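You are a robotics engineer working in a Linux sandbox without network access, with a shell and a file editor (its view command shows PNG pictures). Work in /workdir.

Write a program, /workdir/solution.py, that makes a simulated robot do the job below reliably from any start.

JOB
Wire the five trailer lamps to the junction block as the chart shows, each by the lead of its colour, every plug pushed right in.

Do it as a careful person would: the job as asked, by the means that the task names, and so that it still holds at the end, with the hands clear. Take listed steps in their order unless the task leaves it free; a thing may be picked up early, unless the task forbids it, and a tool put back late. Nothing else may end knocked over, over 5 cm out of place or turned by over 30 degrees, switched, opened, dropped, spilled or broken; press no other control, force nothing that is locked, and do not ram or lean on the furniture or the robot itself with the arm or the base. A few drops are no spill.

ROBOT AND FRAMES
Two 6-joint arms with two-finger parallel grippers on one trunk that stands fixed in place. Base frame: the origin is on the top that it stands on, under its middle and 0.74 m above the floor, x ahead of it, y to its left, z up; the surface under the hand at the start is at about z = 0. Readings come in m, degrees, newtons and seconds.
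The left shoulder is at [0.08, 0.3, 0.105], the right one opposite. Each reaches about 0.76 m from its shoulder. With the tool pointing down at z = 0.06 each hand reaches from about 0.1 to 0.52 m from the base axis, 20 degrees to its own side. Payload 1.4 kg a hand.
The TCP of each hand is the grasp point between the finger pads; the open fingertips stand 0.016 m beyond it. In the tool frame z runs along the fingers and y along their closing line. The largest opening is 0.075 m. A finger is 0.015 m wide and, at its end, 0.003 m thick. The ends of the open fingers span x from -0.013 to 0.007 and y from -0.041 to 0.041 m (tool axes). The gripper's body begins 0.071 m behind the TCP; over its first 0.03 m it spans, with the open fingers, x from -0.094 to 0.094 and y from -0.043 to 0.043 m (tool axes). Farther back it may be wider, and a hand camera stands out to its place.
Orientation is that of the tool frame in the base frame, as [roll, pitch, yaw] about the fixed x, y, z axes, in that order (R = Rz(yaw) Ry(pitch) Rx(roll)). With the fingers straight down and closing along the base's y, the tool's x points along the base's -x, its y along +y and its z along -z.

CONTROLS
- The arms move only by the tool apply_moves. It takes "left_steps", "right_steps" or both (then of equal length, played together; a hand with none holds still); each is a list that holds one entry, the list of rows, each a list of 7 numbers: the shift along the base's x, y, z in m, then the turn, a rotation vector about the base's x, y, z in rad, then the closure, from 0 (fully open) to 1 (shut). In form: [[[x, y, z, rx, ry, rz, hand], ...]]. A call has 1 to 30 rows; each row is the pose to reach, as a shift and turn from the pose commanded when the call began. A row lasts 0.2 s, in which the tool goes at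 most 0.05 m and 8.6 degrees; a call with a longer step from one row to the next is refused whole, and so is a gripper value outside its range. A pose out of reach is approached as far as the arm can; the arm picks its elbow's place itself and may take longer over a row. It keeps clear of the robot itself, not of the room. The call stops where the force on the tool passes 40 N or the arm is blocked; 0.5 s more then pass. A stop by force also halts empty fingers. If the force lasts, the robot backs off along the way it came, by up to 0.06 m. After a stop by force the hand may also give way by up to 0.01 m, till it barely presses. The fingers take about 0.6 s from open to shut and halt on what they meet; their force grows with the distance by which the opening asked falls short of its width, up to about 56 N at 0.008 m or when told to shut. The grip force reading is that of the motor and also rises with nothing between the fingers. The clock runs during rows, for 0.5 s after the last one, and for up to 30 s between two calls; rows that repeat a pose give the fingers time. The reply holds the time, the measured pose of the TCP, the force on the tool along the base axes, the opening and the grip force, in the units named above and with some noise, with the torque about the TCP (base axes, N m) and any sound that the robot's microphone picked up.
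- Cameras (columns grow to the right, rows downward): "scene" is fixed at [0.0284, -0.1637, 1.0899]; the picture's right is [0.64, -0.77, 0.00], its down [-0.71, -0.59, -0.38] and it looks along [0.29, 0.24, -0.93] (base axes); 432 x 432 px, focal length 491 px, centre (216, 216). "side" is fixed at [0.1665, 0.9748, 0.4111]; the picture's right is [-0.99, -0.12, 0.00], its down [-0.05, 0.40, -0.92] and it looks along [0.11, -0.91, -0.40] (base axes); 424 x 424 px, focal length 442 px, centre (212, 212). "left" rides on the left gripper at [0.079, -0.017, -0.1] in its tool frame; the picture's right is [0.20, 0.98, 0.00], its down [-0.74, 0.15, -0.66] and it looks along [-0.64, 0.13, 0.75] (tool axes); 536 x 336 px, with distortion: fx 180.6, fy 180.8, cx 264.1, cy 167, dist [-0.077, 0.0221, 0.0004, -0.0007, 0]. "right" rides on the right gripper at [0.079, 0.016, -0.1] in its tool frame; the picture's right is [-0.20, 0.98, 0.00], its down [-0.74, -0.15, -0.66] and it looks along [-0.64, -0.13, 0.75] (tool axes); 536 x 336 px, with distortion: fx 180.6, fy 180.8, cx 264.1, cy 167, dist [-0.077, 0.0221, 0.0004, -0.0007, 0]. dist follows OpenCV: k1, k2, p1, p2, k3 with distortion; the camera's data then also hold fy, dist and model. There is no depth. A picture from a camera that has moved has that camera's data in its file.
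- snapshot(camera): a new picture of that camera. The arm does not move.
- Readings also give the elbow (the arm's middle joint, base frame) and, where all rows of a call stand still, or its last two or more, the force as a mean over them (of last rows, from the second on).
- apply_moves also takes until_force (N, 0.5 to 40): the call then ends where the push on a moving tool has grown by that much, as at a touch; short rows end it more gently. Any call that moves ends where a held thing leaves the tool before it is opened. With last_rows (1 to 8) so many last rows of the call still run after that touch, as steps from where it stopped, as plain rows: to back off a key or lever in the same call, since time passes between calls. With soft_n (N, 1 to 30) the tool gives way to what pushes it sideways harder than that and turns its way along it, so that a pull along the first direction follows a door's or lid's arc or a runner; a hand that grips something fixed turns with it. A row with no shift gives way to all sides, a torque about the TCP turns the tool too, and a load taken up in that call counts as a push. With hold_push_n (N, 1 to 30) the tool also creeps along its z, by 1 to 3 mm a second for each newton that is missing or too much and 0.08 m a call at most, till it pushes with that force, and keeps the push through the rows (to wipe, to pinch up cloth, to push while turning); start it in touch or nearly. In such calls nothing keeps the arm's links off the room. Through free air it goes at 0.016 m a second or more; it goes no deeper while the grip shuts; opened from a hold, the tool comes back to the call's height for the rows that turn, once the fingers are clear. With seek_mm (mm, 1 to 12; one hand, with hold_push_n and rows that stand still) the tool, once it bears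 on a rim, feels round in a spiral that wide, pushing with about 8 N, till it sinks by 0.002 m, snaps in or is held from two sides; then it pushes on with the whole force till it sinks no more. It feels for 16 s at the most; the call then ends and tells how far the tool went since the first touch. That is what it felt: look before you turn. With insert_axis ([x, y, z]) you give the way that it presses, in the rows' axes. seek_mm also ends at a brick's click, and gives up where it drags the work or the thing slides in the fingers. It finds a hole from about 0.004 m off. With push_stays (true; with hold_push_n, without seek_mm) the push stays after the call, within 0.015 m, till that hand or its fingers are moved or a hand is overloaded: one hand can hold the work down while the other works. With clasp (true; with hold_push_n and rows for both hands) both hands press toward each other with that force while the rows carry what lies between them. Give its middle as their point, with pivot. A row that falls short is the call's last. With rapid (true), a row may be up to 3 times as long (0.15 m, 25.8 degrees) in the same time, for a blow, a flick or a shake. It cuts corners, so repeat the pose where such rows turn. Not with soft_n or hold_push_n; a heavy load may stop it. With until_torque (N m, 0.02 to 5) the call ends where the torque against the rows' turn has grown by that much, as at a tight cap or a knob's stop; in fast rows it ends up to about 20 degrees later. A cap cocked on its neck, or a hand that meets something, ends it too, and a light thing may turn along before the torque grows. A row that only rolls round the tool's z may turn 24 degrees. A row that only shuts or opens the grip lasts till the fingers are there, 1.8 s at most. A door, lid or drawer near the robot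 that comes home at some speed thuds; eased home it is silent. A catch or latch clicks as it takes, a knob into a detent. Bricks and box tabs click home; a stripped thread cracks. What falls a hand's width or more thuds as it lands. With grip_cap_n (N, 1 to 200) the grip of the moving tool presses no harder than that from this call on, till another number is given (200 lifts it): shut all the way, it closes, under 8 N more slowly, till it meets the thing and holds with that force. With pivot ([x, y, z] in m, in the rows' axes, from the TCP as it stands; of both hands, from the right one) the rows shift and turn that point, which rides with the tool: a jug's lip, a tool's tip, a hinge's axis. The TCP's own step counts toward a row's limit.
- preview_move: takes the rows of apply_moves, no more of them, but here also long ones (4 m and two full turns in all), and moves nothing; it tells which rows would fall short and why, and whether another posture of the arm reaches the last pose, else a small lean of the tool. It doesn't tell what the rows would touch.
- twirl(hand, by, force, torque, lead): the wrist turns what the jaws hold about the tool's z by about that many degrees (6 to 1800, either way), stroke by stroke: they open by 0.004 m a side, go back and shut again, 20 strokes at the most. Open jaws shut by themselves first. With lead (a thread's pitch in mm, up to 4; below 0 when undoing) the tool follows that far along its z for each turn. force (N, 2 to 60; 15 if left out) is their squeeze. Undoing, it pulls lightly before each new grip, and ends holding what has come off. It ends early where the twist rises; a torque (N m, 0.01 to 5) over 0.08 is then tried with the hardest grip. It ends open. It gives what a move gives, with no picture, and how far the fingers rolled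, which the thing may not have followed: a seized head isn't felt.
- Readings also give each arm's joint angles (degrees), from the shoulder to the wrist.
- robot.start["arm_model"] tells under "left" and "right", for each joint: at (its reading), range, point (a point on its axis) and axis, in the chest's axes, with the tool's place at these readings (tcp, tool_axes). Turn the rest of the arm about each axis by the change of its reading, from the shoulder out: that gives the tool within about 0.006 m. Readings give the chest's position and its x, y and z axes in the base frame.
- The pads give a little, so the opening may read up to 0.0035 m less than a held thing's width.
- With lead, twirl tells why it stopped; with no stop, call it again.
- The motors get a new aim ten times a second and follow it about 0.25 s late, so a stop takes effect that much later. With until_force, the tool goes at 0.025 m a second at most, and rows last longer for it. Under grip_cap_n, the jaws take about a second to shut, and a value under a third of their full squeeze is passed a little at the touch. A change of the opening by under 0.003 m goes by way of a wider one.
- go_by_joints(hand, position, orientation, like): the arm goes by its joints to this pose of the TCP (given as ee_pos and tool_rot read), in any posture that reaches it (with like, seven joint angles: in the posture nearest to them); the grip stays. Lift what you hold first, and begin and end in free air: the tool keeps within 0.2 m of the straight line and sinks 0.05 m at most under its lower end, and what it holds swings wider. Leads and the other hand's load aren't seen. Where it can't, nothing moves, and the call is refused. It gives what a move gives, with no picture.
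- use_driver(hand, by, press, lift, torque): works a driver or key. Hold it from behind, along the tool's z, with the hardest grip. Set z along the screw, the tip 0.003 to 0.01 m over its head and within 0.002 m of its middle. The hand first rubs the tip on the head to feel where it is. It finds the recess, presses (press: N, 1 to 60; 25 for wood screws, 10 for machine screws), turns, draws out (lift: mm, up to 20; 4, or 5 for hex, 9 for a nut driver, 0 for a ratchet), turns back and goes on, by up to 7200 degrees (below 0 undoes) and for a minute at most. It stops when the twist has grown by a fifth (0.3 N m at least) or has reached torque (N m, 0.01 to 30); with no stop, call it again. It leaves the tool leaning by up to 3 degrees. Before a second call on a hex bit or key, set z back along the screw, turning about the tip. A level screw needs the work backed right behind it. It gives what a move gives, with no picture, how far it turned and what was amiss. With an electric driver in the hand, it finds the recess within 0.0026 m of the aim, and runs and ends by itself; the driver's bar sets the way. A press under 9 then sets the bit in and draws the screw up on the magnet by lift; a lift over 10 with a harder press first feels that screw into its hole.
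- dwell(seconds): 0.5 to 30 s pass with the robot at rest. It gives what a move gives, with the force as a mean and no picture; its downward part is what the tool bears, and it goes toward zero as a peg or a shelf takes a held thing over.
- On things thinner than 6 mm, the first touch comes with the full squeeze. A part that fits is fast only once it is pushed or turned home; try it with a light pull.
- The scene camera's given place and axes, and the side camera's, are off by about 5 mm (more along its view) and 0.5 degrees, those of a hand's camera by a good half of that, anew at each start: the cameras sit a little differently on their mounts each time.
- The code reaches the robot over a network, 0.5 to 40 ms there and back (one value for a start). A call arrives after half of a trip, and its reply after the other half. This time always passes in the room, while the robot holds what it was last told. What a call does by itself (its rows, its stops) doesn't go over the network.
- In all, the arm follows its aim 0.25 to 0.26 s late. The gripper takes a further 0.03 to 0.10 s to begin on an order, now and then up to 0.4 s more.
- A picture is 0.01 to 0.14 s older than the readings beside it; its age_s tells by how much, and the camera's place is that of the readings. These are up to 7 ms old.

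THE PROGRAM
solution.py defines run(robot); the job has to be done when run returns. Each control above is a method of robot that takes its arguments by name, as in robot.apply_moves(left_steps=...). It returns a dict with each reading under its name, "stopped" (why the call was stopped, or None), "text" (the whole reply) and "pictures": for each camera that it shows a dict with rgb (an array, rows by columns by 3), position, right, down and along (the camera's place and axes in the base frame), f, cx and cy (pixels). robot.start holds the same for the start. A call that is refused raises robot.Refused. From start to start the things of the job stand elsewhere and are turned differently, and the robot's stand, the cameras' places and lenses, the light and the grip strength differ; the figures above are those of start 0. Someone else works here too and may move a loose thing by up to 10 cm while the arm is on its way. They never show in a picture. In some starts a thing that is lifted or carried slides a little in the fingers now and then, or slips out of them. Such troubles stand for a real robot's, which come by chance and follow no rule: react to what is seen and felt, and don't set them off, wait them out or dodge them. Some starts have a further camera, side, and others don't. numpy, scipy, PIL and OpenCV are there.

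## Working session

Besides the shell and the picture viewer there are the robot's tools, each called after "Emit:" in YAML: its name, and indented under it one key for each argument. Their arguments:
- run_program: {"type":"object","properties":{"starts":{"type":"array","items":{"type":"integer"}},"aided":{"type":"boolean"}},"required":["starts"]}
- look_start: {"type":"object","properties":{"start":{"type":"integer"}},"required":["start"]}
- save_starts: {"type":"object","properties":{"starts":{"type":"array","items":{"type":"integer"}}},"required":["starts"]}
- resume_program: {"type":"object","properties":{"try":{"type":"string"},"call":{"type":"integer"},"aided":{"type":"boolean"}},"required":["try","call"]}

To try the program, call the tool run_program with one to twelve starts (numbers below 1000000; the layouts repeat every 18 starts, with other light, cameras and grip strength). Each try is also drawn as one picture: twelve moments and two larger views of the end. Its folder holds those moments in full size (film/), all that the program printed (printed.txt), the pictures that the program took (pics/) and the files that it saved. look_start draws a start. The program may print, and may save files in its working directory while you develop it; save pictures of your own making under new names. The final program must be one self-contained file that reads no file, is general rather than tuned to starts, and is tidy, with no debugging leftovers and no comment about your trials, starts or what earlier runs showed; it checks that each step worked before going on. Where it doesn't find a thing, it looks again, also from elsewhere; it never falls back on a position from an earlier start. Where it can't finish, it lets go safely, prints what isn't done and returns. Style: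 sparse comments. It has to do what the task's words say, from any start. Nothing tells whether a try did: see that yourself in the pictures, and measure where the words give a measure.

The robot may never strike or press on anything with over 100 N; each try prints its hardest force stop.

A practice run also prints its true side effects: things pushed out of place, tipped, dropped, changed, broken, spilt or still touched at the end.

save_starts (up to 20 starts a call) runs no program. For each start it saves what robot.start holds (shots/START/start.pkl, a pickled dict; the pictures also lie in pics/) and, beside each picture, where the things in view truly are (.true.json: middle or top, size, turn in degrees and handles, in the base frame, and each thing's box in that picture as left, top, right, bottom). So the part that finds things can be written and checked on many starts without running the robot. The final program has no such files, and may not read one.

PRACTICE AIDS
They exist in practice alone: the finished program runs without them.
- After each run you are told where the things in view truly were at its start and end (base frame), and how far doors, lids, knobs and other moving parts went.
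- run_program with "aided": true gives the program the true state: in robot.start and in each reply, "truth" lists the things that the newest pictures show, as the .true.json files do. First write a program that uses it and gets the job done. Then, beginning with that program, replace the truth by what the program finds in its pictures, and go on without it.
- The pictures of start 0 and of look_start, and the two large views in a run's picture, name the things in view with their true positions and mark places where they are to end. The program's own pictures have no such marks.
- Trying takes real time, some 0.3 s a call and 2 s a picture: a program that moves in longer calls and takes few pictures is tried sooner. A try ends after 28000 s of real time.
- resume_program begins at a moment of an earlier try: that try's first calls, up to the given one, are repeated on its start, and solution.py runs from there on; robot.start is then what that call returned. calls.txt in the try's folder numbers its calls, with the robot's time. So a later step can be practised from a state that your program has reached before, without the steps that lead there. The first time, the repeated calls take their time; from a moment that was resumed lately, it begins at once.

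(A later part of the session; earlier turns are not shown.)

```bash
cd /workdir; cat src/a_base.py src/b_view.py src/e_arm.py
```

```text
import itertools

import cv2
import numpy as np
from scipy import ndimage, sparse
from scipy.optimize import linear_sum_assignment
from scipy.sparse.csgraph import dijkstra
from scipy.spatial.transform import Rotation

HANDS = ("left", "right")
COLOURS = ("yellow", "white", "brown", "green", "blue")
X, Y, Z = np.eye(3)
DOWN = np.diag([-1.0, 1.0, -1.0])

# Plug, measured along its axis from the barrel's front face.
PIN, BARREL, BOOT = 0.0085, 0.0286, 0.0395
RADIUS = 0.0065
LEAD_RADIUS, LEAD_LENGTH = 0.0023, 0.55

# Sockets along the board, from the middle of the junction block; all lie in one upright plane.
SOCKETS = {
    "left tail": 0.3126, "left side": 0.1855,
    "1": 0.08, "2": 0.04, "3": 0.0, "4": -0.04, "5": -0.08,
    "plate": -0.1853, "right side": -0.3055, "right tail": -0.4320,
}
SOCKET_Z = 0.035
# Housings: socket at the middle, width, depth, height, colour of the lens.
HOUSINGS = (
    ("left tail", 0.120, 0.100, 0.072, "red"), ("left side", 0.076, 0.050, 0.072, "orange"),
    ("3", 0.222, 0.085, 0.060, None), ("plate", 0.072, 0.055, 0.072, None),
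    ("right side", 0.076, 0.050, 0.072, "orange"), ("right tail", 0.120, 0.100, 0.072, "red"),
)

# A finger in the tool frame: z, x of its flared edge, thickness. Its straight edge is at x = 0.007.
FINGER = np.array([(0.016, -0.0035, 0.0015), (0.010, -0.0102, 0.0028), (0.001, -0.0174, 0.0043),
                   (-0.013, -0.0263, 0.0067), (-0.030, -0.0376, 0.0137), (-0.047, -0.094, 0.024),
                   (-0.062, -0.094, 0.030)])
PALM = np.array(list(itertools.product((-0.085, 0.012), (-0.05, 0.05), (-0.062, -0.1))))
# Where the axis of a held plug crosses the pads, and how far behind the barrel's front that is.
PAD = np.array([0.0015, 0.0, 0.012])
HOLD = 0.017
# The fingers lean this far toward the pin, so that they clear the housings when the plug is home.
LEAN = 35


def unit(v):
    v = np.asarray(v, float)
    return v / (np.linalg.norm(v, axis=-1, keepdims=True) + 1e-12)


def turn(vec):
    return Rotation.from_rotvec(vec).as_matrix()


def turn_of(mat):
    return Rotation.from_matrix(mat).as_rotvec()


def about(axis, degrees):
    return turn(axis * np.radians(degrees))


def heading(v):
    return float(np.degrees(np.arctan2(v[1], v[0])))


def toward(degrees):
    return np.array([np.cos(np.radians(degrees)), np.sin(np.radians(degrees)), 0.0])


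def wrap(degrees):
    return (degrees + 180) % 360 - 180


def ramp(v, low, high):
    return np.clip((v - low) / (high - low), 0, 1)


def attitude(yaw, lean, roll=0.0):
    """Tool axes: the camera looks toward yaw, the fingers lean that way and roll about it."""
    return about(Z, yaw) @ about(X, roll) @ about(Y, -lean) @ DOWN


def angles(R):
    """Yaw, lean and roll of these tool axes."""
    yaw, roll, lean = Rotation.from_matrix(R @ DOWN).as_euler("ZXY", degrees=True)
    return np.array([yaw, -lean, roll])


def tip_depth(R, opening):
    """How far the lowest corner of the fingertips lies under the TCP."""
    return -min((R @ [x, side * (opening / 2 + 0.0007), 0.016])[2] for x in (-0.0035, 0.007) for side in (-1, 1))


def apart(a, b):
    """Distance across the table."""
    return np.linalg.norm((np.asarray(a) - b)[..., :2], axis=-1)


def grid(origin, across, down, columns, rows):
    return (np.asarray(origin, float) + np.arange(columns)[None, :, None] * np.asarray(across)
            + np.arange(rows)[:, None, None] * np.asarray(down))


def solve(residual, x, steps, rounds=6, soft=2.0):
    """Gauss-Newton; residual(x) gives the measured terms (robustly weighted) and the prior terms."""
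    x = np.array(x, float)
    for _ in range(rounds):
        data, prior = residual(x)
        r = np.r_[data, prior]
        jac = np.stack([(np.concatenate(residual(x + d)) - r) / d.sum() for d in np.diag(steps)], 1)
        w = np.r_[1 / (1 + (data / soft) ** 2), np.ones(len(prior))]
        x -= np.linalg.solve(jac.T @ (jac * w[:, None]), jac.T @ (w * r))
    return x


# How each lead changes the red, green and blue of the table under it.
TINT = {"yellow": (0.43, 0.29, -0.86), "white": (0.33, 0.51, 0.8), "brown": (-0.42, -0.64, -0.64),
        "green": (-0.79, -0.27, -0.54), "blue": (-0.8, -0.51, 0.26)}


class View:
    """A picture with its camera."""

    def __init__(self, picture):
        self.rgb = np.asarray(picture["rgb"], np.float32)
        self.p = np.array(picture["position"], float)
        u, _, vt = np.linalg.svd(np.array([picture[k] for k in ("right", "down", "along")], float).T)
        self.R = u @ vt
        self.K = np.array([[picture["f"], 0, picture["cx"] - 0.5],
                           [0, picture.get("fy", picture["f"]), picture["cy"] - 0.5], [0, 0, 1.0]])
        self.dist = np.array(picture.get("dist", np.zeros(5)), float)
        self.own = np.zeros(self.rgb.shape[:2], np.float32)
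        self.tone = self.rgb / self.table_colour()
        self.grey = self.tone.mean(2).astype(np.float32)
        self._masks = None

    def project(self, points, p=None, R=None):
        q = (np.asarray(points, float) - (self.p if p is None else p)) @ (self.R if R is None else R)
        depth = np.maximum(q[..., 2], 1e-4)
        x, y = q[..., 0] / depth, q[..., 1] / depth
        r = np.minimum(x * x + y * y, 6)
        k1, k2, p1, p2, k3 = self.dist
        f = 1 + r * (k1 + r * (k2 + r * k3))
        u = x * f + 2 * p1 * x * y + p2 * (r + 2 * x * x)
        v = y * f + p1 * (r + 2 * y * y) + 2 * p2 * x * y
        return np.stack([self.K[0, 0] * u + self.K[0, 2], self.K[1, 1] * v + self.K[1, 2]], -1)

    def rays(self, uv):
        flat = cv2.undistortPointsIter(np.asarray(uv, float).reshape(-1, 1, 2), self.K, self.dist,
                                       None, None, (3, 30, 1e-8))[:, 0]
        return unit(np.c_[flat, np.ones(len(flat))] @ self.R.T)

    def inside(self, uv, margin=1):
        rows, columns = self.own.shape
        return ((uv[..., 0] >= margin) & (uv[..., 0] < columns - margin)
                & (uv[..., 1] >= margin) & (uv[..., 1] < rows - margin))

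    def visible(self, uv):
        return self.inside(uv) & (self.sample(self.own, uv) < 0.3)

    def resolves(self, points):
        """Whether these points of the table are near enough, and seen steeply enough, to make out a plug."""
        distance = np.linalg.norm(points - self.p, axis=-1)
        return (distance < 0.0034 * self.K[0, 0]) & (self.p[2] - points[..., 2] > 0.22 * distance)

    @staticmethod
    def sample(image, uv, mode=cv2.INTER_LINEAR):
        uv = np.clip(uv, -10, 2000).astype(np.float32)
        if uv.ndim == 2:
            return cv2.remap(image, uv[None, :, 0], uv[None, :, 1], mode)[0]
        return cv2.remap(image, uv[..., 0], uv[..., 1], mode)

    def table_colour(self):
        uv = self.project(grid([0.0, -0.55, 0], 0.005 * X, 0.005 * Y, 90, 220))
        pixels = self.sample(self.rgb, uv)[self.inside(uv)] + 1
        for some in (pixels, self.rgb[::3, ::3].reshape(-1, 3) + 1):
            red, blue = np.log(some[:, 0] / some[:, 1]), np.log(some[:, 2] / some[:, 1])
            tan = (red > 0.02) & (red < 0.3) & (blue < -0.08) & (blue > -0.45) & (some[:, 1] > 90)
            if tan.sum() > 100:
                return np.median(some[tan], 0)
        return np.median(some, 0)

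    def mask(self, colour):
        """How much each pixel looks like that colour, from 0 to 1."""
        if self._masks is None:
            tone = cv2.GaussianBlur(self.tone, (0, 0), 0.6)
            light = np.maximum(tone[..., 1], 0.2)
            red = tone[..., 0] - tone[..., 1]
            blue = tone[..., 2] - tone[..., 1] - 0.1 * ramp(light, 1.0, 0.3)
            r, b = red / light, blue / light
            self._masks = {
                "yellow": ramp(b, -0.14, -0.34) * ramp(r, 0.3, 0.2) * ramp(r, -0.16, -0.06),
                "green": ramp(r, -0.1, -0.3) * ramp(b, 0.08, -0.02),
                "blue": ramp(b, 0.26, 0.5) * ramp(r, -0.04, -0.14),
                "brown": ramp(r, 0.11, 0.23) * ramp(r, 0.65, 0.5) * ramp(b, -0.42, -0.3) * ramp(b, 0.16, 0.06),
                "white": (ramp(blue, 0.04, 0.11) * ramp(b, 0.36, 0.27) * ramp(light, 0.55, 0.85)
                          * ramp(np.abs(r + 0.05), 0.2, 0.14)),
                "red": ramp(r, 0.9, 1.3) * ramp(b, -0.1, 0.05) * ramp(red, 0.25, 0.4),
                "orange": ramp(r, 0.3, 0.45) * ramp(b, -0.2, -0.35) * ramp(red, 0.25, 0.35),
            }
            self._masks["white"] *= 1 - ramp(ndimage.maximum_filter(b, 5), 0.36, 0.46) * ramp(light, 1.2, 1.0)
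        return self._masks[colour].astype(np.float32)

    def leads(self):
        """Like the masks, but also for leads so thin that they only tint the table."""
        smooth = cv2.GaussianBlur(self.tone, (0, 0), 1.1)
        ground = cv2.medianBlur(np.clip(smooth * 128, 0, 255).astype(np.uint8), 17) / 128
        tint = (smooth - ground) / np.maximum(ground, 0.3)
        tint -= 0.6 * tint.mean(2, keepdims=True)
        strong = ramp(np.linalg.norm(tint, axis=2), 0.025, 0.08) * ramp(np.abs(ground - 1).max(2), 0.6, 0.45)
        ways = unit(tint)
        thin = {colour: strong * ramp(ways @ unit(np.subtract(way, 0.6 * np.mean(way))), 0.9, 0.96) for colour, way in TINT.items()}
        return {colour: np.maximum(shown, (colour != "white") * self.mask(colour)).astype(np.float32) for colour, shown in thin.items()}

    def clutter(self, but):
        return np.max([self.mask(colour) for colour in COLOURS if colour != but], 0)

    def hide(self, points):
        uv = np.round(self.project(points) * 8).astype(np.int32)
        cv2.fillConvexPoly(self.own, cv2.convexHull(uv), 1.0, cv2.LINE_8, 3)

    def hide_ball(self, centre, radius):
        across = unit(np.cross(centre - self.p, self.R[:, 1]))
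        rim = centre + radius * np.array([turn(unit(centre - self.p) * a) @ across for a in np.arange(12) * np.pi / 6])
        if (unit(rim - self.p) @ self.R[:, 2]).min() > 0.15:
            self.hide(rim)

    def hide_gripper(self, tcp, tool, width):
        for side in (-1, 1):
            rings = [[(x, side * (width / 2 + y), z) for x, y in ((flare, 0), (0.007, 0), (0.007, thick), (flare, thick / 2))]
                     for z, flare, thick in FINGER]
            for a, b in zip(rings, rings[1:]):
                self.hide(tcp + np.array(a + b) @ tool.T)
        self.hide(tcp + PALM @ tool.T)
        self.own = cv2.dilate(self.own, np.ones((3, 3), np.uint8))

    def edges(self, signal, uv, normal, reach, weight=None):
        """Where the signal drops most along each normal: the pixels, the drops and the weights just inside."""
        steps = np.arange(-reach - 2, reach + 2.01, 0.5)
        line = uv[:, None] + steps[None, :, None] * normal[:, None]
        sideways = normal[:, None, ::-1] * [0.6, -0.6]
        profile = sum(self.sample(signal, line + k * sideways, cv2.INTER_CUBIC) for k in (-1, 0, 1)) / 3
        drop = -2 * ndimage.gaussian_filter1d(profile, 1.3, axis=1, order=1, mode="nearest")
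        inner = np.ones_like(drop) if weight is None else self.sample(weight, line - 1.5 * normal[:, None])
        merit = drop * (0.25 + inner) * np.exp(-0.5 * (steps / reach) ** 2)
        n, k = np.arange(len(uv)), 3 + np.argmax(merit[:, 3:-3], 1)
        for _ in range(2):
            k = k + np.argmax(drop[n[:, None], k[:, None] + [-1, 0, 1]], 1) - 1
        a, b, c = drop[n, k - 1], drop[n, k], drop[n, k + 1]
        offset = steps[k] + 0.5 * np.clip(0.5 * (c - a) / np.maximum(2 * b - a - c, 1e-6), -1, 1)
        return uv + offset[:, None] * normal, b * self.inside(uv, 3), inner[n, k]


SIDE = {"left": 1, "right": -1}
UPPER_ARM, FOREARM = 0.264, 0.2522
LIMITS = np.array([(-125, -70, 0, -74.25, -80, -118), (125, 110, 150, 101.75, 80, 118)])
# N m for each radian that a joint is held off its aim, from the shoulder to the wrist.
STIFFNESS = (300, 300, 300, 12, 12, 12)
# Balls (x, y, z, radius) that fill a finger, y from its pad, and the rest of the hand.
FINGER_BALLS = np.array([(0.005, 0.001, 0.014, 0.002), (-0.004, 0.001, 0.014, 0.002), (-0.017, 0.001, -0.002, 0.002),
                         (0.005, 0.003, -0.002, 0.002), (-0.027, 0.002, -0.018, 0.003), (0.003, 0.005, -0.018, 0.004),
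                         (-0.036, 0.005, -0.032, 0.006), (0.001, 0.008, -0.032, 0.007), (-0.003, 0.011, -0.047, 0.011),
                         (-0.035, 0.011, -0.05, 0.011), (-0.072, 0.01, -0.058, 0.018)])
HAND_BALLS = np.array([(-0.055, 0, -0.09, 0.042), (-0.005, 0, -0.09, 0.035), (0.045, 0, -0.11, 0.02),
                       (0.085, 0, -0.107, 0.027), (-0.044, 0, -0.15, 0.042)])


def shoulder_of(hand):
    return np.array([0.06, 0.3 * SIDE[hand], 0.105])


class Posture:
    """The joints of an arm whose tool is at p, R; spare is how many degrees the tightest of them has left."""

    def __init__(self, hand, p, R):
        self.p, self.R = p, R
        base = shoulder_of(hand)
        centre = p - 0.044 * R[:, 0] - 0.1662 * R[:, 2]
        out = unit((centre - base) * [1, 1, 0])
        across = np.array([-out[1], out[0], 0.0])
        sideways = R[:, 2] @ across
        link = unit(R[:, 2] - sideways * across)
        wrist, shoulder = centre - 0.074 * link, base + 0.02 * out
        r, h = (wrist - shoulder) @ out, wrist[2] - shoulder[2]
        cosine = (r * r + h * h - UPPER_ARM ** 2 - FOREARM ** 2) / (2 * UPPER_ARM * FOREARM)
        bend = np.arccos(np.clip(cosine, -1, 1))
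        rise = np.arctan2(r, h) - np.arctan2(FOREARM * np.sin(bend), UPPER_ARM + FOREARM * np.cos(bend))
        pitch = np.arctan2(link @ out, link[2]) % (2 * np.pi) - rise - bend
        pivot = link[2] * out - (link @ out) * Z
        twist = np.arctan2(-(R[:, 1] @ pivot), R[:, 0] @ pivot)
        self.joints = np.array([np.arctan2(out[1], out[0]), rise, bend, pitch, np.arcsin(sideways), twist])
        degrees = np.degrees(self.joints)
        self.spare = min((degrees - LIMITS[0]).min(), (LIMITS[1] - degrees).min(), (0.95 - cosine) * 100)
        elbow = shoulder + UPPER_ARM * (np.sin(rise) * out + np.cos(rise) * Z)
        self.points = np.array([base, shoulder, elbow, wrist, centre, centre])
        self.axes = np.array([Z, across, across, across, pivot, R[:, 2]])

    @staticmethod
    def pose(hand, joints):
        yaw, rise, bend, pitch, sideways, twist = joints
        out = toward(np.degrees(yaw))
        upper, fore, link, pivot = (np.sin(a) * out + np.cos(a) * Z for a in np.cumsum([rise, bend, pitch, np.pi / 2]))
        z = np.cos(sideways) * link + np.sin(sideways) * np.cross(Z, out)
        x = np.cos(twist) * pivot + np.sin(twist) * np.cross(z, pivot)
        centre = shoulder_of(hand) + 0.02 * out + UPPER_ARM * upper + FOREARM * fore + 0.074 * link
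        return centre + 0.044 * x + 0.1662 * z, np.c_[x, np.cross(z, x), z]

    def strained(self, force, at):
        """The pose to command, so that the soft joints press with this force while the tool stays put."""
        p, R = self.p, self.R
        for point, axis, stiffness in reversed(list(zip(self.points, self.axes, STIFFNESS))):
            give = turn(axis * (axis @ np.cross(at - point, force)) / stiffness)
            p, R = point + give @ (p - point), give @ R
        return p, R

    def hand_balls(self, opening):
        finger = FINGER_BALLS + [0, opening / 2, 0, 0]
        balls = np.r_[finger, finger * [1, -1, 1, 1], HAND_BALLS]
        return np.c_[self.p + balls[:, :3] @ self.R.T, balls[:, 3]]

    def link_balls(self):
        """Balls that fill the links; the first seven are the upper arm."""
        shoulder, elbow, wrist, centre = self.points[1:5]
        line = np.r_[np.linspace(shoulder, elbow, 7), np.linspace(elbow, wrist, 7)[1:], [centre]]
        return np.c_[line, np.r_[np.full(6, 0.038), 0.055, 0.06, 0.055, np.full(3, 0.042), 0.055, 0.055]]


def straight(stations, step):
    """Poses along straight lines through these stations, without the first."""
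    poses = []
    for (p, R), (goal, final) in zip(stations, stations[1:]):
        vec = turn_of(final @ R.T)
        count = int(max(np.linalg.norm(goal - p) / step, np.linalg.norm(vec) / 0.11)) + 1
        poses += [(p + share * (goal - p), turn(share * vec) @ R) for share in np.arange(1, count + 1) / count]
    return poses


def swing(hand, stations, step):
    """Poses through these stations with every joint turning evenly, without the first."""
    joints = [Posture(hand, *station).joints for station in stations]
    poses = []
    for start, end in zip(joints, joints[1:]):
        probe = [Posture.pose(hand, q) for q in np.linspace(start, end, 9)]
        rate = max(max(np.linalg.norm(b[0] - a[0]) / step, np.linalg.norm(turn_of(b[1] @ a[1].T)) / 0.125)
                   for a, b in zip(probe, probe[1:]))
        poses += [Posture.pose(hand, q) for q in np.linspace(start, end, int(8 * rate) + 2)[1:]]
    return poses


def finger_outline(width):
    """Points on the outline of the open fingers as the hand's camera sees it, and a point inside for each."""
    z = np.r_[np.arange(0.010, -0.015, -0.003), -0.018, -0.022, -0.026]
    flare, thick = (np.interp(-z, -FINGER[:, 0], FINGER[:, k]) for k in (1, 2))
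    ridge, flank = np.c_[0 * z + 0.007, width / 2 + thick, z], np.c_[flare, 0 * z + width / 2, z]
    tip = np.tile([0.0062, width / 2 + 0.0013, 0.0142], (3, 1))
    points = np.r_[ridge, flank, tip]
    along = np.r_[np.gradient(ridge, axis=0), np.gradient(flank, axis=0), 0 * tip + Y]
    inner = np.r_[flank, ridge, tip - [0.004, 0, 0.008]]
    return [np.r_[a, a * [1, -1, 1]] for a in (points, unit(along), inner)]


class Arm:
    """One arm: its readings, its camera and its moves."""

    def __init__(self, robot, name):
        self.robot, self.name, self.heard = robot, name, ""
        self.take(robot.start)
        self.aim, self.opening = (self.p, self.R), self.width
        view = View(robot.start["pictures"][name])
        self.eye = (view.p - self.p) @ self.R, self.R.T @ view.R
        self.mount = np.zeros(3)
        self.fixes = []

    def take(self, reply):
        self.p = np.array(reply[self.name + "_ee_pos"], float)
        self.R = Rotation.from_euler("xyz", reply[self.name + "_tool_rot"], degrees=True).as_matrix()
        self.width = reply[self.name + "_width"]
        self.heard += str(reply.get("heard") or "")

    def look(self):
        view = View(self.robot.snapshot(camera=self.name)["pictures"][self.name])
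        self.R = view.R @ self.eye[1].T
        self.p = view.p - self.R @ self.eye[0]
        view.p = view.p + self.R @ self.mount
        view.hide_gripper(self.p, self.R, self.width)
        return view

    def pose_in(self, view):
        """The tool's pose that goes with this view's camera pose."""
        R = view.R @ self.eye[1].T
        return view.p - R @ (self.eye[0] + self.mount), R

    def calibrate(self, views):
        """Finds how the camera sits on its mount, from the outline of the fully open fingers."""
        points, along, inner = finger_outline(0.075)

        def shown(spots, x):
            return views[0].project(spots, self.eye[0] + 0.003 * x, self.eye[1])

        brightest = np.max([view.grey for view in views], 0)
        x = np.zeros(3)
        for reach in (7, 4, 2, 2):
            uv = shown(points, x)
            normal = unit(shown(points + 0.0005 * along, x) - uv)[:, ::-1] * [1, -1]
            normal *= np.sign(np.sum(normal * (uv - shown(inner, x)), 1))[:, None]
            pixels, drop, _ = views[0].edges(-brightest, uv, normal, reach)
            sure = ramp(drop, 0.04, 0.15) / 0.4
            x = solve(lambda x: (np.sum((shown(points, x) - pixels) * normal, 1) * sure, x), x, [0.01] * 3, 4, reach)
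        dbg("mount", self.name, 3 * x, np.median(np.abs(np.sum((shown(points, x) - pixels) * normal, 1))), int((sure > 1).sum()))
        self.mount = 0.003 * x

    def fix(self, p):
        """Shift and tilt from the read pose to the true one, as last measured nearest to p."""
        if not self.fixes:
            return np.zeros(3), np.eye(3)
        return min(reversed(self.fixes), key=lambda f: max(np.linalg.norm(f[0] - p), 0.04))[1:]

    def as_read(self, p, R):
        shift, tilt = self.fix(p)
        return p - shift, tilt.T @ R

    def play(self, poses, opening=None):
        """Commands these poses, a row each. Tells whether they all ran."""
        self.opening = self.opening if opening is None else opening
        closure = float(np.clip(1 - self.opening / 0.075, 0, 1))
        while poses:
            turns = [turn_of(R @ self.aim[1].T) for _, R in poses[:30]]
            count = next((n for n, vec in enumerate(turns) if n and np.linalg.norm(vec) > 1.9), len(turns))
            rows = [[*map(float, p - self.aim[0]), *map(float, vec), closure] for (p, _), vec in zip(poses[:count], turns)]
            reply = self.robot.apply_moves(**{self.name + "_steps": [rows]})
            self.take(reply)
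            if reply["stopped"] or "out of reach" in reply["text"]:
                self.aim = self.p, self.R
                return False
            self.aim, poses = poses[count - 1], poses[count:]
        return True

    def go(self, *stations, step=0.04, opening=None, settle=0):
        """Moves in straight lines through these stations, making up for the joints' present lag."""
        lag, turned = self.aim[0] - self.p, self.aim[1] @ self.R.T
        if np.linalg.norm(lag) < 0.014:
            stations = [(p + lag, turned @ R) for p, R in stations]
        poses = straight([self.aim, *stations], step)
        return self.play(poses + poses[-1:] * settle, opening)

    def shift(self, by, **options):
        return self.go((self.p + by, self.R), **options)

    def grip(self, opening):
        return self.play([self.aim] * 2, opening)

    def ease(self):
        """Takes the strain off a tool that bears on something."""
        self.play(straight([self.aim, (self.p, self.R)], 0.02))

    def touch_down(self, p, R, doubt):
        """Lowers the hand toward p, which may be off by doubt in height, until the fingertips rest on the table."""
        self.go((p + (doubt + 0.003) * Z, R), step=0.008)
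        lag = self.aim[0] - self.p
        for height in np.arange(doubt - 0.003, -0.024, -0.005):
            ran = self.play(straight([self.aim, (p + lag + height * Z, self.aim[1])], 0.003))
            if not ran or self.p[2] > p[2] + height + 0.0033:
                break
        dbg("touch", height * 1e3, (self.p - p) * 1e3)
        self.play(straight([self.aim, (p + lag + (self.p[2] - p[2] - 0.0005) * Z, self.aim[1])], 0.01))
```

```bash
cd /workdir; cat src/c_board.py src/d_plug.py
```

```text
def peak(score):
    """Sub-pixel row and column of the highest inner value, or None if it lies on the border."""
    i, j = np.unravel_index(np.argmax(score), score.shape)
    if not (0 < i < score.shape[0] - 1 and 0 < j < score.shape[1] - 1):
        return None
    top = 2 * score[i, j] + 1e-9
    return (i + 0.5 * (score[i + 1, j] - score[i - 1, j]) / (top - score[i + 1, j] - score[i - 1, j]),
            j + 0.5 * (score[i, j + 1] - score[i, j - 1]) / (top - score[i, j + 1] - score[i, j - 1]))


class Board:
    """The row of lamps and the block: x runs into the sockets, y to the left."""

    PIXEL = 0.0005
    RING = np.exp(-((np.hypot(*np.mgrid[-18:19, -18:19]) * PIXEL - 0.0056) / 0.0014) ** 2).astype(np.float32)

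    def __init__(self, origin, yaw):
        self.origin, self.yaw = np.array(origin, float), yaw
        self.labels, self.sharpness = {}, {}
        self.filled = {}

    @property
    def R(self):
        return about(Z, self.yaw)

    def world(self, local):
        return self.origin + np.asarray(local, float) @ self.R.T

    def local(self, points):
        return (np.asarray(points, float) - self.origin) @ self.R

    def socket(self, name):
        return self.world([0, SOCKETS[name], SOCKET_Z])

    @classmethod
    def from_lenses(cls, views):
        """Coarse place from the red and orange lenses, or None."""
        step, best = 0.004, (0, None)
        for yaw in range(-12, 13, 2):
            points = grid([0.2, -0.8, 0.069], step * Y, step * X, 400, 130) @ about(Z, yaw).T
            total = 0
            for colour in ("red", "orange"):
                seen = sum(v.sample(v.mask(colour), v.project(points)) for v in views)
                seen = np.minimum(seen, 1.5).astype(np.float32)
                for name, width, depth, _, lens in HOUSINGS:
                    if lens == colour:
                        mean = cv2.blur(seen, (round((width - 0.008) / step), round((depth - 0.008) / step)))
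                        total = total + np.roll(mean, (-round(depth / 2 / step), -round(SOCKETS[name] / step)), (0, 1))
            at = np.unravel_index(np.argmax(total), total.shape)
            if total[at] - 0.01 * abs(yaw) > best[0]:
                best = (total[at] - 0.01 * abs(yaw), cls(points[at] * [1, 1, 0], yaw))
        return best[1] if best[0] > 1.2 else None

    def face(self, view, y, z, columns, rows, pose=()):
        """The front plane round (y, z) as a flat grey picture, and which of it can be seen."""
        corner = [0, y + (columns - 1) / 2 * self.PIXEL, z + (rows - 1) / 2 * self.PIXEL]
        uv = view.project(self.world(grid(corner, -self.PIXEL * Y, -self.PIXEL * Z, columns, rows)), *pose)
        return view.sample(view.grey, uv, cv2.INTER_CUBIC), view.visible(uv)

    def match(self, view, pose, y, z, patch, reach):
        """Pixel at which a patch of the front plane shows, or None."""
        rows, columns = patch.shape
        image, seen = self.face(view, y, z, columns + 2 * reach, rows + 2 * reach, pose)
        seen = ndimage.minimum_filter(seen, 5)[reach:-reach, reach:-reach]
        if seen.mean() < (0.75 if patch is self.RING else 0.35) or patch[seen].std() < 0.5 * patch.std():
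            return None
        score = np.nan_to_num(cv2.matchTemplate(image, patch, cv2.TM_CCOEFF_NORMED, mask=seen.astype(np.uint8)))
        at = peak(score)
        if at is None or score.max() < (0.62 if patch is self.RING else 0.8):
            return None
        point = self.world([0, y - (at[1] - reach) * self.PIXEL, z - (at[0] - reach) * self.PIXEL])
        return view.project(point, *pose)

    def candidates(self, view):
        """Pixels that look like a socket's ring or a known label: {feature: (place, pixels, evidence)}."""
        image, seen = self.face(view, -0.06, SOCKET_Z, 1800, 200)
        found = {}
        for key, (y, z, patch) in [("ring", (0, 0, self.RING))] + list(self.labels.items()):
            middle = round((0.39 - y) / self.PIXEL)
            low, high = (0, 1800) if key == "ring" else (max(middle - 90, 0), min(middle + 90, 1800))
            if seen[:, low:high].mean() < 0.1:
                continue
            score = cv2.matchTemplate(image[:, low:high], patch, cv2.TM_CCOEFF_NORMED)
            floor = 0.55 if key == "ring" else 0.75
            i, j = np.nonzero((score == ndimage.maximum_filter(score, 13)) & (score > floor))
            rows, columns = i + patch.shape[0] // 2, j + low + patch.shape[1] // 2
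            keep = seen[rows, columns]
            if not keep.any():
                continue
            local = np.c_[0 * rows, -0.06 + (899.5 - columns) * self.PIXEL, SOCKET_Z + (99.5 - rows) * self.PIXEL]
            hits = view.project(self.world(local[keep])), score[i, j][keep] - floor
            if key == "ring":
                found.update({name: (self.socket(name), hits[0], 2 + 16 * hits[1]) for name in SOCKETS})
            else:
                found[key] = (self.world([0, y, z]), hits[0], 1 + 12 * hits[1])
        return found

    def locate(self, view, pivot, close=False):
        """Corrects the view's camera pose against the board. Gives the features used, if any."""
        sigma = np.repeat((0.006, 0.0012) if close else (0.035, 0.009), 3)
        p0, R0 = view.p.copy(), view.R.copy()

        def pose(x):
            tilt = turn(x[:3] * sigma[:3])
            return pivot + tilt @ (p0 - pivot) + x[3:] * sigma[3:], tilt @ R0

        x = np.zeros(6) if close else self.search(view, pose)
        if x is None:
            return []
        features = {name: (y, SOCKET_Z, self.RING) for name, y in SOCKETS.items() if name not in self.filled}
        features.update(self.labels)
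        for reach in (9, 5):
            hits = {k: self.match(view, pose(x), *v, reach) for k, v in features.items()}
            keys = [k for k in hits if hits[k] is not None]
            if not keys:
                return []
            places = np.array([self.world([0, *features[k][:2]]) for k in keys])
            pixels = np.array([hits[k] for k in keys])
            x = solve(lambda x: ((view.project(places, *pose(x)) - pixels).ravel() / 0.3, x), x, [0.01] * 6, 4)
        view.p, view.R = pose(x)
        return [k for k, miss in zip(keys, np.linalg.norm(view.project(places) - pixels, axis=1)) if miss < 1.0]

    def search(self, view, pose):
        found = [v for k, v in self.candidates(view).items() if k not in self.filled]
        if not found:
            return None
        places = np.array([v[0] for v in found])
        base = view.project(places)
        jac = np.stack([(view.project(places, *pose(d)) - base) / 0.1 for d in 0.1 * np.eye(6)], -1)
        pairs = [(n, uv - base[n], gain) for n, v in enumerate(found) for uv, gain in zip(*v[1:])]
        owner, shift, gain = (np.array(column) for column in zip(*pairs))
        return self.associate(jac[owner], shift, gain, owner)

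    @staticmethod
    def associate(jac, shift, gain, owner):
        """The pose change that best explains the candidates, grown greedily from each likely one."""
        def fits(x, cov):
            spread = jac @ cov @ jac.transpose(0, 2, 1) + 1.5 ** 2 * np.eye(2)
            miss = shift - jac @ x
            inverse = np.linalg.inv(spread)
            return np.einsum("ni,nij,nj->n", miss, inverse, miss), miss, inverse

        first = fits(np.zeros(6), np.eye(6))[0]
        best = (0, None)
        for seed in np.argsort(first / 2 - gain)[:25]:
            x, cov, total, n = np.zeros(6), np.eye(6), 0, seed
            free = np.ones(len(owner), bool)
            cost, miss, inverse = fits(x, cov)
            while free[n] and cost[n] < 14:
                total += gain[n] - cost[n] / 2
                kalman = cov @ jac[n].T @ inverse[n]
                x, cov = x + kalman @ miss[n], cov - kalman @ jac[n] @ cov
                free &= owner != owner[n]
                cost, miss, inverse = fits(x, cov)
                n = np.argmax(np.where(free & (cost < 14), gain - cost / 2, -99))
                if gain[n] < cost[n] / 2:
                    break
            if total > best[0]:
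                best = (total, x)
        return best[1]

    def learn_labels(self, view, rings):
        """Keeps the print over these rings as patches, to steer by once plugs hide the rings."""
        for name in rings:
            for offset in (0.0,) if name.isdigit() else (-0.02, 0.0, 0.02):
                y, z = SOCKETS[name] + offset, SOCKET_Z + (0.018 if name.isdigit() else 0.014)
                ray = self.world([0, y, z]) - view.p
                sharpness = (ray @ self.R[:, 0]) / (ray @ ray)
                image, seen = self.face(view, y, z, 41, 35 if name.isdigit() else 27)
                if seen.all() and image.std() > 0.05 and sharpness > self.sharpness.get((name, offset), 2.0):
                    self.sharpness[name, offset] = sharpness
                    self.labels[name, offset] = (y, z, image)


# Weights on red, green and blue that are high on a lead of that colour and low beside it.
SIGNAL = {"yellow": (0.2, 1.8, -2.0), "green": (-2.5, 2.5, 0.0), "blue": (-1.2, 0.0, 1.2),
          "brown": (5.5, -4.0, -1.5), "white": (0.0, -0.8, 1.8)}


class Plug:
    """front: middle of the barrel's front face; axis: the way that the pin points."""

    def __init__(self, colour, front, axis, score=0.0):
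        self.colour, self.front, self.axis, self.score = colour, np.array(front, float), unit(axis), score
        self.view = None

    def at(self, behind):
        return self.front - np.multiply.outer(behind, self.axis)

    @property
    def middle(self):
        return self.at(BARREL / 2)

    def moved(self, shift, R):
        return Plug(self.colour, shift + R @ self.front, R @ self.axis, self.score)

    def outline(self, eye, from_behind):
        """Points on the outline as seen from eye, a way out of the plug at each, and which of them show."""
        off = eye - self.front
        lengthwise = off @ self.axis
        off = off - lengthwise * self.axis
        near, side = unit(off), unit(np.cross(self.axis, off))
        edge = np.arccos(min(RADIUS / (np.linalg.norm(off) + 1e-9), 0.9))
        far = 0.0 if from_behind else np.pi
        front = np.radians([-66, -48, -30, -12, 12, 30, 48, 66] if from_behind else [-70, -55, -40, 40, 55, 70])
        rear = np.radians([-72, -58, -44, -30, 30, 44, 58, 72])
        stations = np.linspace(0.002, BARREL - 0.002, 7)
        boot = np.tile([0.006, 0.008, 0.010], 2)
        behind = np.r_[0 * front, 0 * rear + BARREL - 0.0005, stations, stations, BARREL + boot]
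        radius = np.r_[np.full(len(front) + len(rear) + 14, RADIUS), boot_radius(boot)]
        angle = np.r_[far + front, np.pi - far + rear, np.repeat([edge, -edge], 7), np.repeat([edge, -edge], 3)]
        out = np.outer(np.cos(angle), near) + np.outer(np.sin(angle), side)
        points = self.at(behind) + radius[:, None] * out
        along = np.tile(self.axis, (len(angle), 1))
        ends = len(front) + len(rear)
        along[:ends] = np.cross(self.axis, out[:ends])
        out[:len(front)] += self.axis
        out[len(front):ends] -= self.axis
        normal = unit(np.cross(along, points - eye))
        slope = np.linalg.norm(off) / (abs(lengthwise + BARREL) + 1e-6)
        shows = np.ones(len(angle), bool)
        shows[len(front):ends] = RADIUS * np.abs(np.sin(rear)) > boot_radius(RADIUS * np.cos(rear) / slope) + 0.001
        shows[-6:] = np.hypot(boot * slope, boot_radius(boot)) > RADIUS + 0.001
        return points, normal * np.sign(np.sum(normal * out, 1))[:, None], shows


def boot_radius(behind):
    return np.maximum(0.0047 - 0.165 * behind, LEAD_RADIUS)


def fit_plug(view, make, count, reaches=(4, 2.5, 1.5), hidden=None):
    """Fits the plug's outline; make(x) gives the plug for count numbers that are each about 0 +- 1."""
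    x = np.zeros(count)
    first = make(x)
    from_behind = (view.p - first.middle) @ first.axis < 0

    def residual(x):
        uv = view.project(make(x).outline(view.p, from_behind)[0])
        return np.sum((uv - pixels) * normal, 1) * sure / 0.5, x

    signal = (view.tone @ np.array(SIGNAL[first.colour])).astype(np.float32)
    for reach in reaches:
        points, out, shows = make(x).outline(view.p, from_behind)
        if hidden:
            shows &= ~hidden(points)
        uv = view.project(points)
        normal = unit(view.project(points + 0.0005 * out) - uv)
        pixels, drop, own = view.edges(signal, uv, normal, reach, view.mask(first.colour))
        sure = ramp(drop, 0.015, 0.12) * (0.4 + 0.6 * own) * shows
        x = solve(residual, x, [0.01] * count, 3, soft=reach)
    plug = make(x)
    miss = residual(x)[0] * 0.5 / np.maximum(sure, 1e-6)
    plug.score = float(np.sum(np.minimum(2 * sure, 1) * (np.abs(miss) < 0.9)) / max(shows.sum(), 12))
    return plug


def on_table(view, guess, height=0.002, reaches=(4, 2.5, 1.5)):
    """Refines a plug that lies at about the guessed height."""
    ray = guess.middle - view.p
    ray = ray / max(-ray[2], 0.01)
    size = 4 * np.linalg.norm(guess.middle - view.p) / view.K[0, 0]

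    def make(x):
        axis = about(Z, 10 * x[2]) @ guess.axis * [1, 1, 0] + 0.05 * x[4] * Z
        middle = guess.middle + 2 * size * np.array([x[0], x[1], 0]) + height * x[3] * ray
        return Plug(guess.colour, middle + unit(axis) * BARREL / 2, axis)

    return fit_plug(view, make, 5, reaches)


def in_hand(view, tcp, tool, held, slack=(0.004, 0.001, 3.0)):
    """Refines a held plug, in the tool's frame; slack: how far it may have slid along, across and turned."""
    eye = (view.p - tcp) @ tool
    across = np.cross(held.axis, Y)

    def make(x):
        axis = about(Y, slack[2] * x[2]) @ held.axis
        pad = held.at(HOLD) + slack[0] * x[0] * held.axis + slack[1] * x[1] * across + 0.0004 * x[3] * Y
        return Plug(held.colour, pad + HOLD * axis, axis).moved(tcp, tool)

    def hidden(points):
        points = (points - tcp) @ tool
        behind = np.zeros(len(points), bool)
        for y in (0.005, 0.0065, 0.009):
            x, _, z = (eye + (points - eye) * ((y * np.sign(eye[1]) - eye[1]) / (points[:, 1] - eye[1]))[:, None]).T
            behind |= (z < 0.0165) & (x < 0.008) & (x > np.interp(-z, -FINGER[:, 0], FINGER[:, 1])) & (z < points[:, 2] + 0.003)
        return behind

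    return fit_plug(view, make, 4, (3, 2, 1.5), hidden).moved(-tool.T @ tcp, tool.T)


def in_socket(view, board, name, colour):
    """The plug that sits in this socket, wholly or partly."""
    def make(x, gap):
        axis = board.R @ unit([1, 0.07 * x[1], 0.07 * x[2]])
        return Plug(colour, board.socket(name) + 0.0005 * board.R @ [0, x[3], x[4]] - (gap + 0.002 * x[0]) * axis, axis)

    fits = [fit_plug(view, lambda x: make(x, gap), 5, (3, 2, 1.5)) for gap in (0.0, 0.005)]
    return max(fits, key=lambda plug: plug.score)


def likeness(view, plugs):
    """How well each plug's shape matches its colour's mask: a filled barrel, a bare rim, a lead behind."""
    front = np.array([p.front for p in plugs])[:, None]
    axis = np.array([p.axis for p in plugs])[:, None]
    ray = unit(front - axis * BARREL / 2 - view.p)
    side = unit(np.cross(axis, ray))
    slant = np.abs(np.sum(axis * ray, -1, keepdims=True))
    bulge = RADIUS * np.minimum(slant / np.sqrt(1.001 - slant ** 2), 3)

    def shown(behind, across, swell=0):
        behind, across = (np.array(v, float)[None, :, None] for v in zip(*itertools.product(behind, across)))
        uv = view.project(front - axis * (behind + swell * bulge) + side * across)
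        return view.sample(view.mask(plugs[0].colour), uv), view.visible(uv)

    def mean(value, seen):
        return (value * seen).sum(1) / np.maximum(seen.sum(1), 1)

    body, body_seen = shown(np.linspace(0.003, 0.026, 6), (-0.004, 0, 0.004))
    rim = mean(*shown((0.004, 0.014, 0.024), (-0.012, 0.012)))
    ahead = mean(*shown((-0.006, -0.012, -0.018), (-0.003, 0, 0.003), -1))
    neck = mean(*shown((0.040, 0.048), (-0.008, 0.008), 1))
    lead, lead_seen = shown((0.034, 0.040, 0.047, 0.054), (-0.002, 0, 0.002))
    lead = mean(lead.reshape(-1, 4, 3).max(2), lead_seen[:, 1::3])
    fill = mean(body, body_seen) * ramp(body_seen.mean(1), 0.3, 0.8)
    return fill * (0.65 + 0.35 * np.minimum(lead / np.maximum(0.8 * fill, 0.1), 1)) - 0.8 * rim - 0.6 * ahead - 0.4 * neck


def find_plugs(view, colour, plausible, middle=(0.27, 0.0, RADIUS), span=(0.27, 0.68)):
    """The plugs of that colour that lie on the table in this picture, likeliest first."""
    step = 0.002
    points = grid(np.subtract(middle, [*span, 0]), step * Y, step * X, round(2 * span[1] / step), round(2 * span[0] / step))
    uv = view.project(points)
    mask = view.sample(view.mask(colour), uv) * view.visible(uv)
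    blob = cv2.GaussianBlur(mask, (0, 0), 2.2) - 0.7 * cv2.GaussianBlur(mask, (0, 0), 8)
    tops = (blob == ndimage.maximum_filter(blob, 9)) & (blob > 0.22) & view.resolves(points)
    spots = (spot for spot in points[tops][np.argsort(-blob[tops])] if plausible(spot, colour))
    found = []
    for spot in itertools.islice(spots, 7):
        guesses = [Plug(colour, spot + toward(a) * (BARREL / 2 + slide), toward(a))
                   for a in range(0, 360, 12) for slide in (-0.008, -0.004, 0, 0.004, 0.008)]
        scores = likeness(view, guesses)
        if scores.max() < 0.2:
            continue
        plug = on_table(view, guesses[np.argmax(scores)])
        plug.score = float(likeness(view, [plug])[0] * (0.5 + 0.5 * plug.score))
        plug.view = view
        if plug.score > 0.25:
            found.append(plug)
    found.sort(key=lambda p: -p.score)
    return [p for n, p in enumerate(found) if all(apart(p.middle, q.middle) > 0.02 for q in found[:n])]


def on_lead(view, colour, point, axis, reach):
    """The nearby stretch of that lead: a point on it, its direction and how well it shows."""
    offsets, turns = np.arange(-reach, reach + 1e-4, 0.0007), np.arange(-30, 31, 5)
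    ways = np.array([about(Z, t) @ axis for t in turns])
    centres = point + np.outer(offsets, np.cross(Z, axis))
    line = centres[:, None, None] + ways[None, :, None] * np.linspace(-0.012, 0.012, 9)[:, None]
    shown = view.sample(view.mask(colour), view.project(line.reshape(-1, 9, 3))).mean(1).reshape(len(offsets), -1)
    merit = ndimage.gaussian_filter(shown, (2.5, 0.7)) * (1 - 0.3 * (offsets / reach) ** 2)[:, None]
    i, j = np.unravel_index(np.argmax(merit), merit.shape)
    return centres[i], ways[j], shown[i, j]


def room(view, colour, point, axis, radius):
    """How far from this point of a lead the next thing lies, on its right and on its left."""
    offsets = np.arange(radius + 0.001, 0.025, 0.001)
    free = []
    for side in (-1, 1):
        uv = view.project(grid(point - 0.007 * axis - (radius - LEAD_RADIUS) * Z + side * offsets[0] * np.cross(Z, axis),
                               0.002 * axis, side * 0.001 * np.cross(Z, axis), 7, len(offsets)))
        own = view.sample(view.mask(colour), uv) * (offsets > radius + 0.006)[:, None]
        taken = np.sort(np.maximum(view.sample(view.clutter(colour), uv), own), 1)[:, -2] > 0.4
        free.append(offsets[np.argmax(taken)] if taken.any() else 0.025)
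    return np.array(free)


class Bench:
    """The table from above, put together from several pictures."""

    STEP = 0.004

    def __init__(self, views, board):
        self.views = views
        self.points = grid([0.04, -0.68, LEAD_RADIUS], self.STEP * Y, self.STEP * X, 341, 120)
        fine = self.points[:, :, None] + 0.001 * np.array([(-1, -1, 0), (-1, 1, 0), (1, -1, 0), (1, 1, 0)])
        clear = board.local(self.points)[..., 0] < -0.008
        self.seen = np.zeros(clear.shape, bool)
        self.shown = {colour: np.zeros(clear.shape, np.float32) for colour in COLOURS}
        for view in views:
            uv = view.project(fine).reshape(len(fine), -1, 2)
            good = view.visible(uv).reshape(fine.shape[:3]).all(2) & view.resolves(self.points) & clear
            self.seen |= good
            for colour, mask in view.leads().items():
                self.shown[colour] = np.maximum(self.shown[colour], view.sample(mask, uv).reshape(fine.shape[:3]).max(2) * good)

    def others(self, colour):
        return np.max([shown for other, shown in self.shown.items() if other != colour], 0) > 0.4

    def clearance(self, colour, points):
        """How far each of these points is from the nearest lead of another colour."""
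        free = ndimage.distance_transform_edt(~self.others(colour)).astype(np.float32) * self.STEP
        return View.sample(free, (points - self.points[0, 0])[..., 1::-1] / self.STEP)

    def trace(self, colour, start):
        """Points every 5 mm along that lead from start on, across hidden stretches, as far as it shows."""
        doubt = ramp(self.shown[colour], 0.5, 0.1) * np.where(self.seen & ~self.others(colour), 8.0, 1.0)
        index = np.arange(doubt.size).reshape(doubt.shape)
        rows, columns = doubt.shape
        links = [(index[:rows - i, max(-j, 0):columns - max(j, 0)].ravel(), index[i:, max(j, 0):columns + min(j, 0)].ravel(),
                  np.hypot(i, j) * self.STEP) for i, j in ((0, 1), (1, -1), (1, 0), (1, 1))]
        a, b = (np.concatenate([link[k] for link in links]) for k in (0, 1))
        length = np.concatenate([np.full(len(link[0]), link[2]) for link in links])
        toll = length * (1 + doubt.flat[a] + doubt.flat[b])
        first = int(np.argmin(apart(self.points, start)))
        cost, before = dijkstra(sparse.csr_matrix((toll, (a, b)), (doubt.size,) * 2), False, first, True, limit=1.3)
        points, support = self.points.reshape(-1, 3), np.zeros(doubt.size)
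        for n in np.argsort(cost)[1:np.isfinite(cost).sum()]:
            support[n] = support[before[n]] + self.STEP * (1 - min(doubt.flat[n] * 1.2, 3))
        chain = [int(np.argmax(support))]
        while before[chain[-1]] >= 0:
            chain.append(before[chain[-1]])
        line = ndimage.gaussian_filter1d(points[chain[::-1]], 1.5, axis=0, mode="nearest")
        run = np.r_[0, np.cumsum(apart(line[1:], line[:-1]))]
        return np.stack([np.interp(np.arange(0, run[-1] + 1e-6, 0.005), run, column) for column in line.T], 1)

    def shows(self, colour, points):
        return View.sample(ndimage.maximum_filter(self.shown[colour], 3), (points - self.points[0, 0])[..., 1::-1] / self.STEP)

    def loose_end(self, colour, known):
        """A stand-in for a plug that doesn't show: where its lead goes out of sight, away from the known end."""
        likeliest = self.points.reshape(-1, 3)[np.argmax(ndimage.gaussian_filter(self.shown[colour], 4))]
        line = self.trace(colour, self.trace(colour, likeliest)[-1] if known is None else known)
        if len(line) < 12:
            return None
        axis = unit(line[-1] - line[-6])
        return Plug(colour, line[-1] + BOOT * axis, axis)
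```

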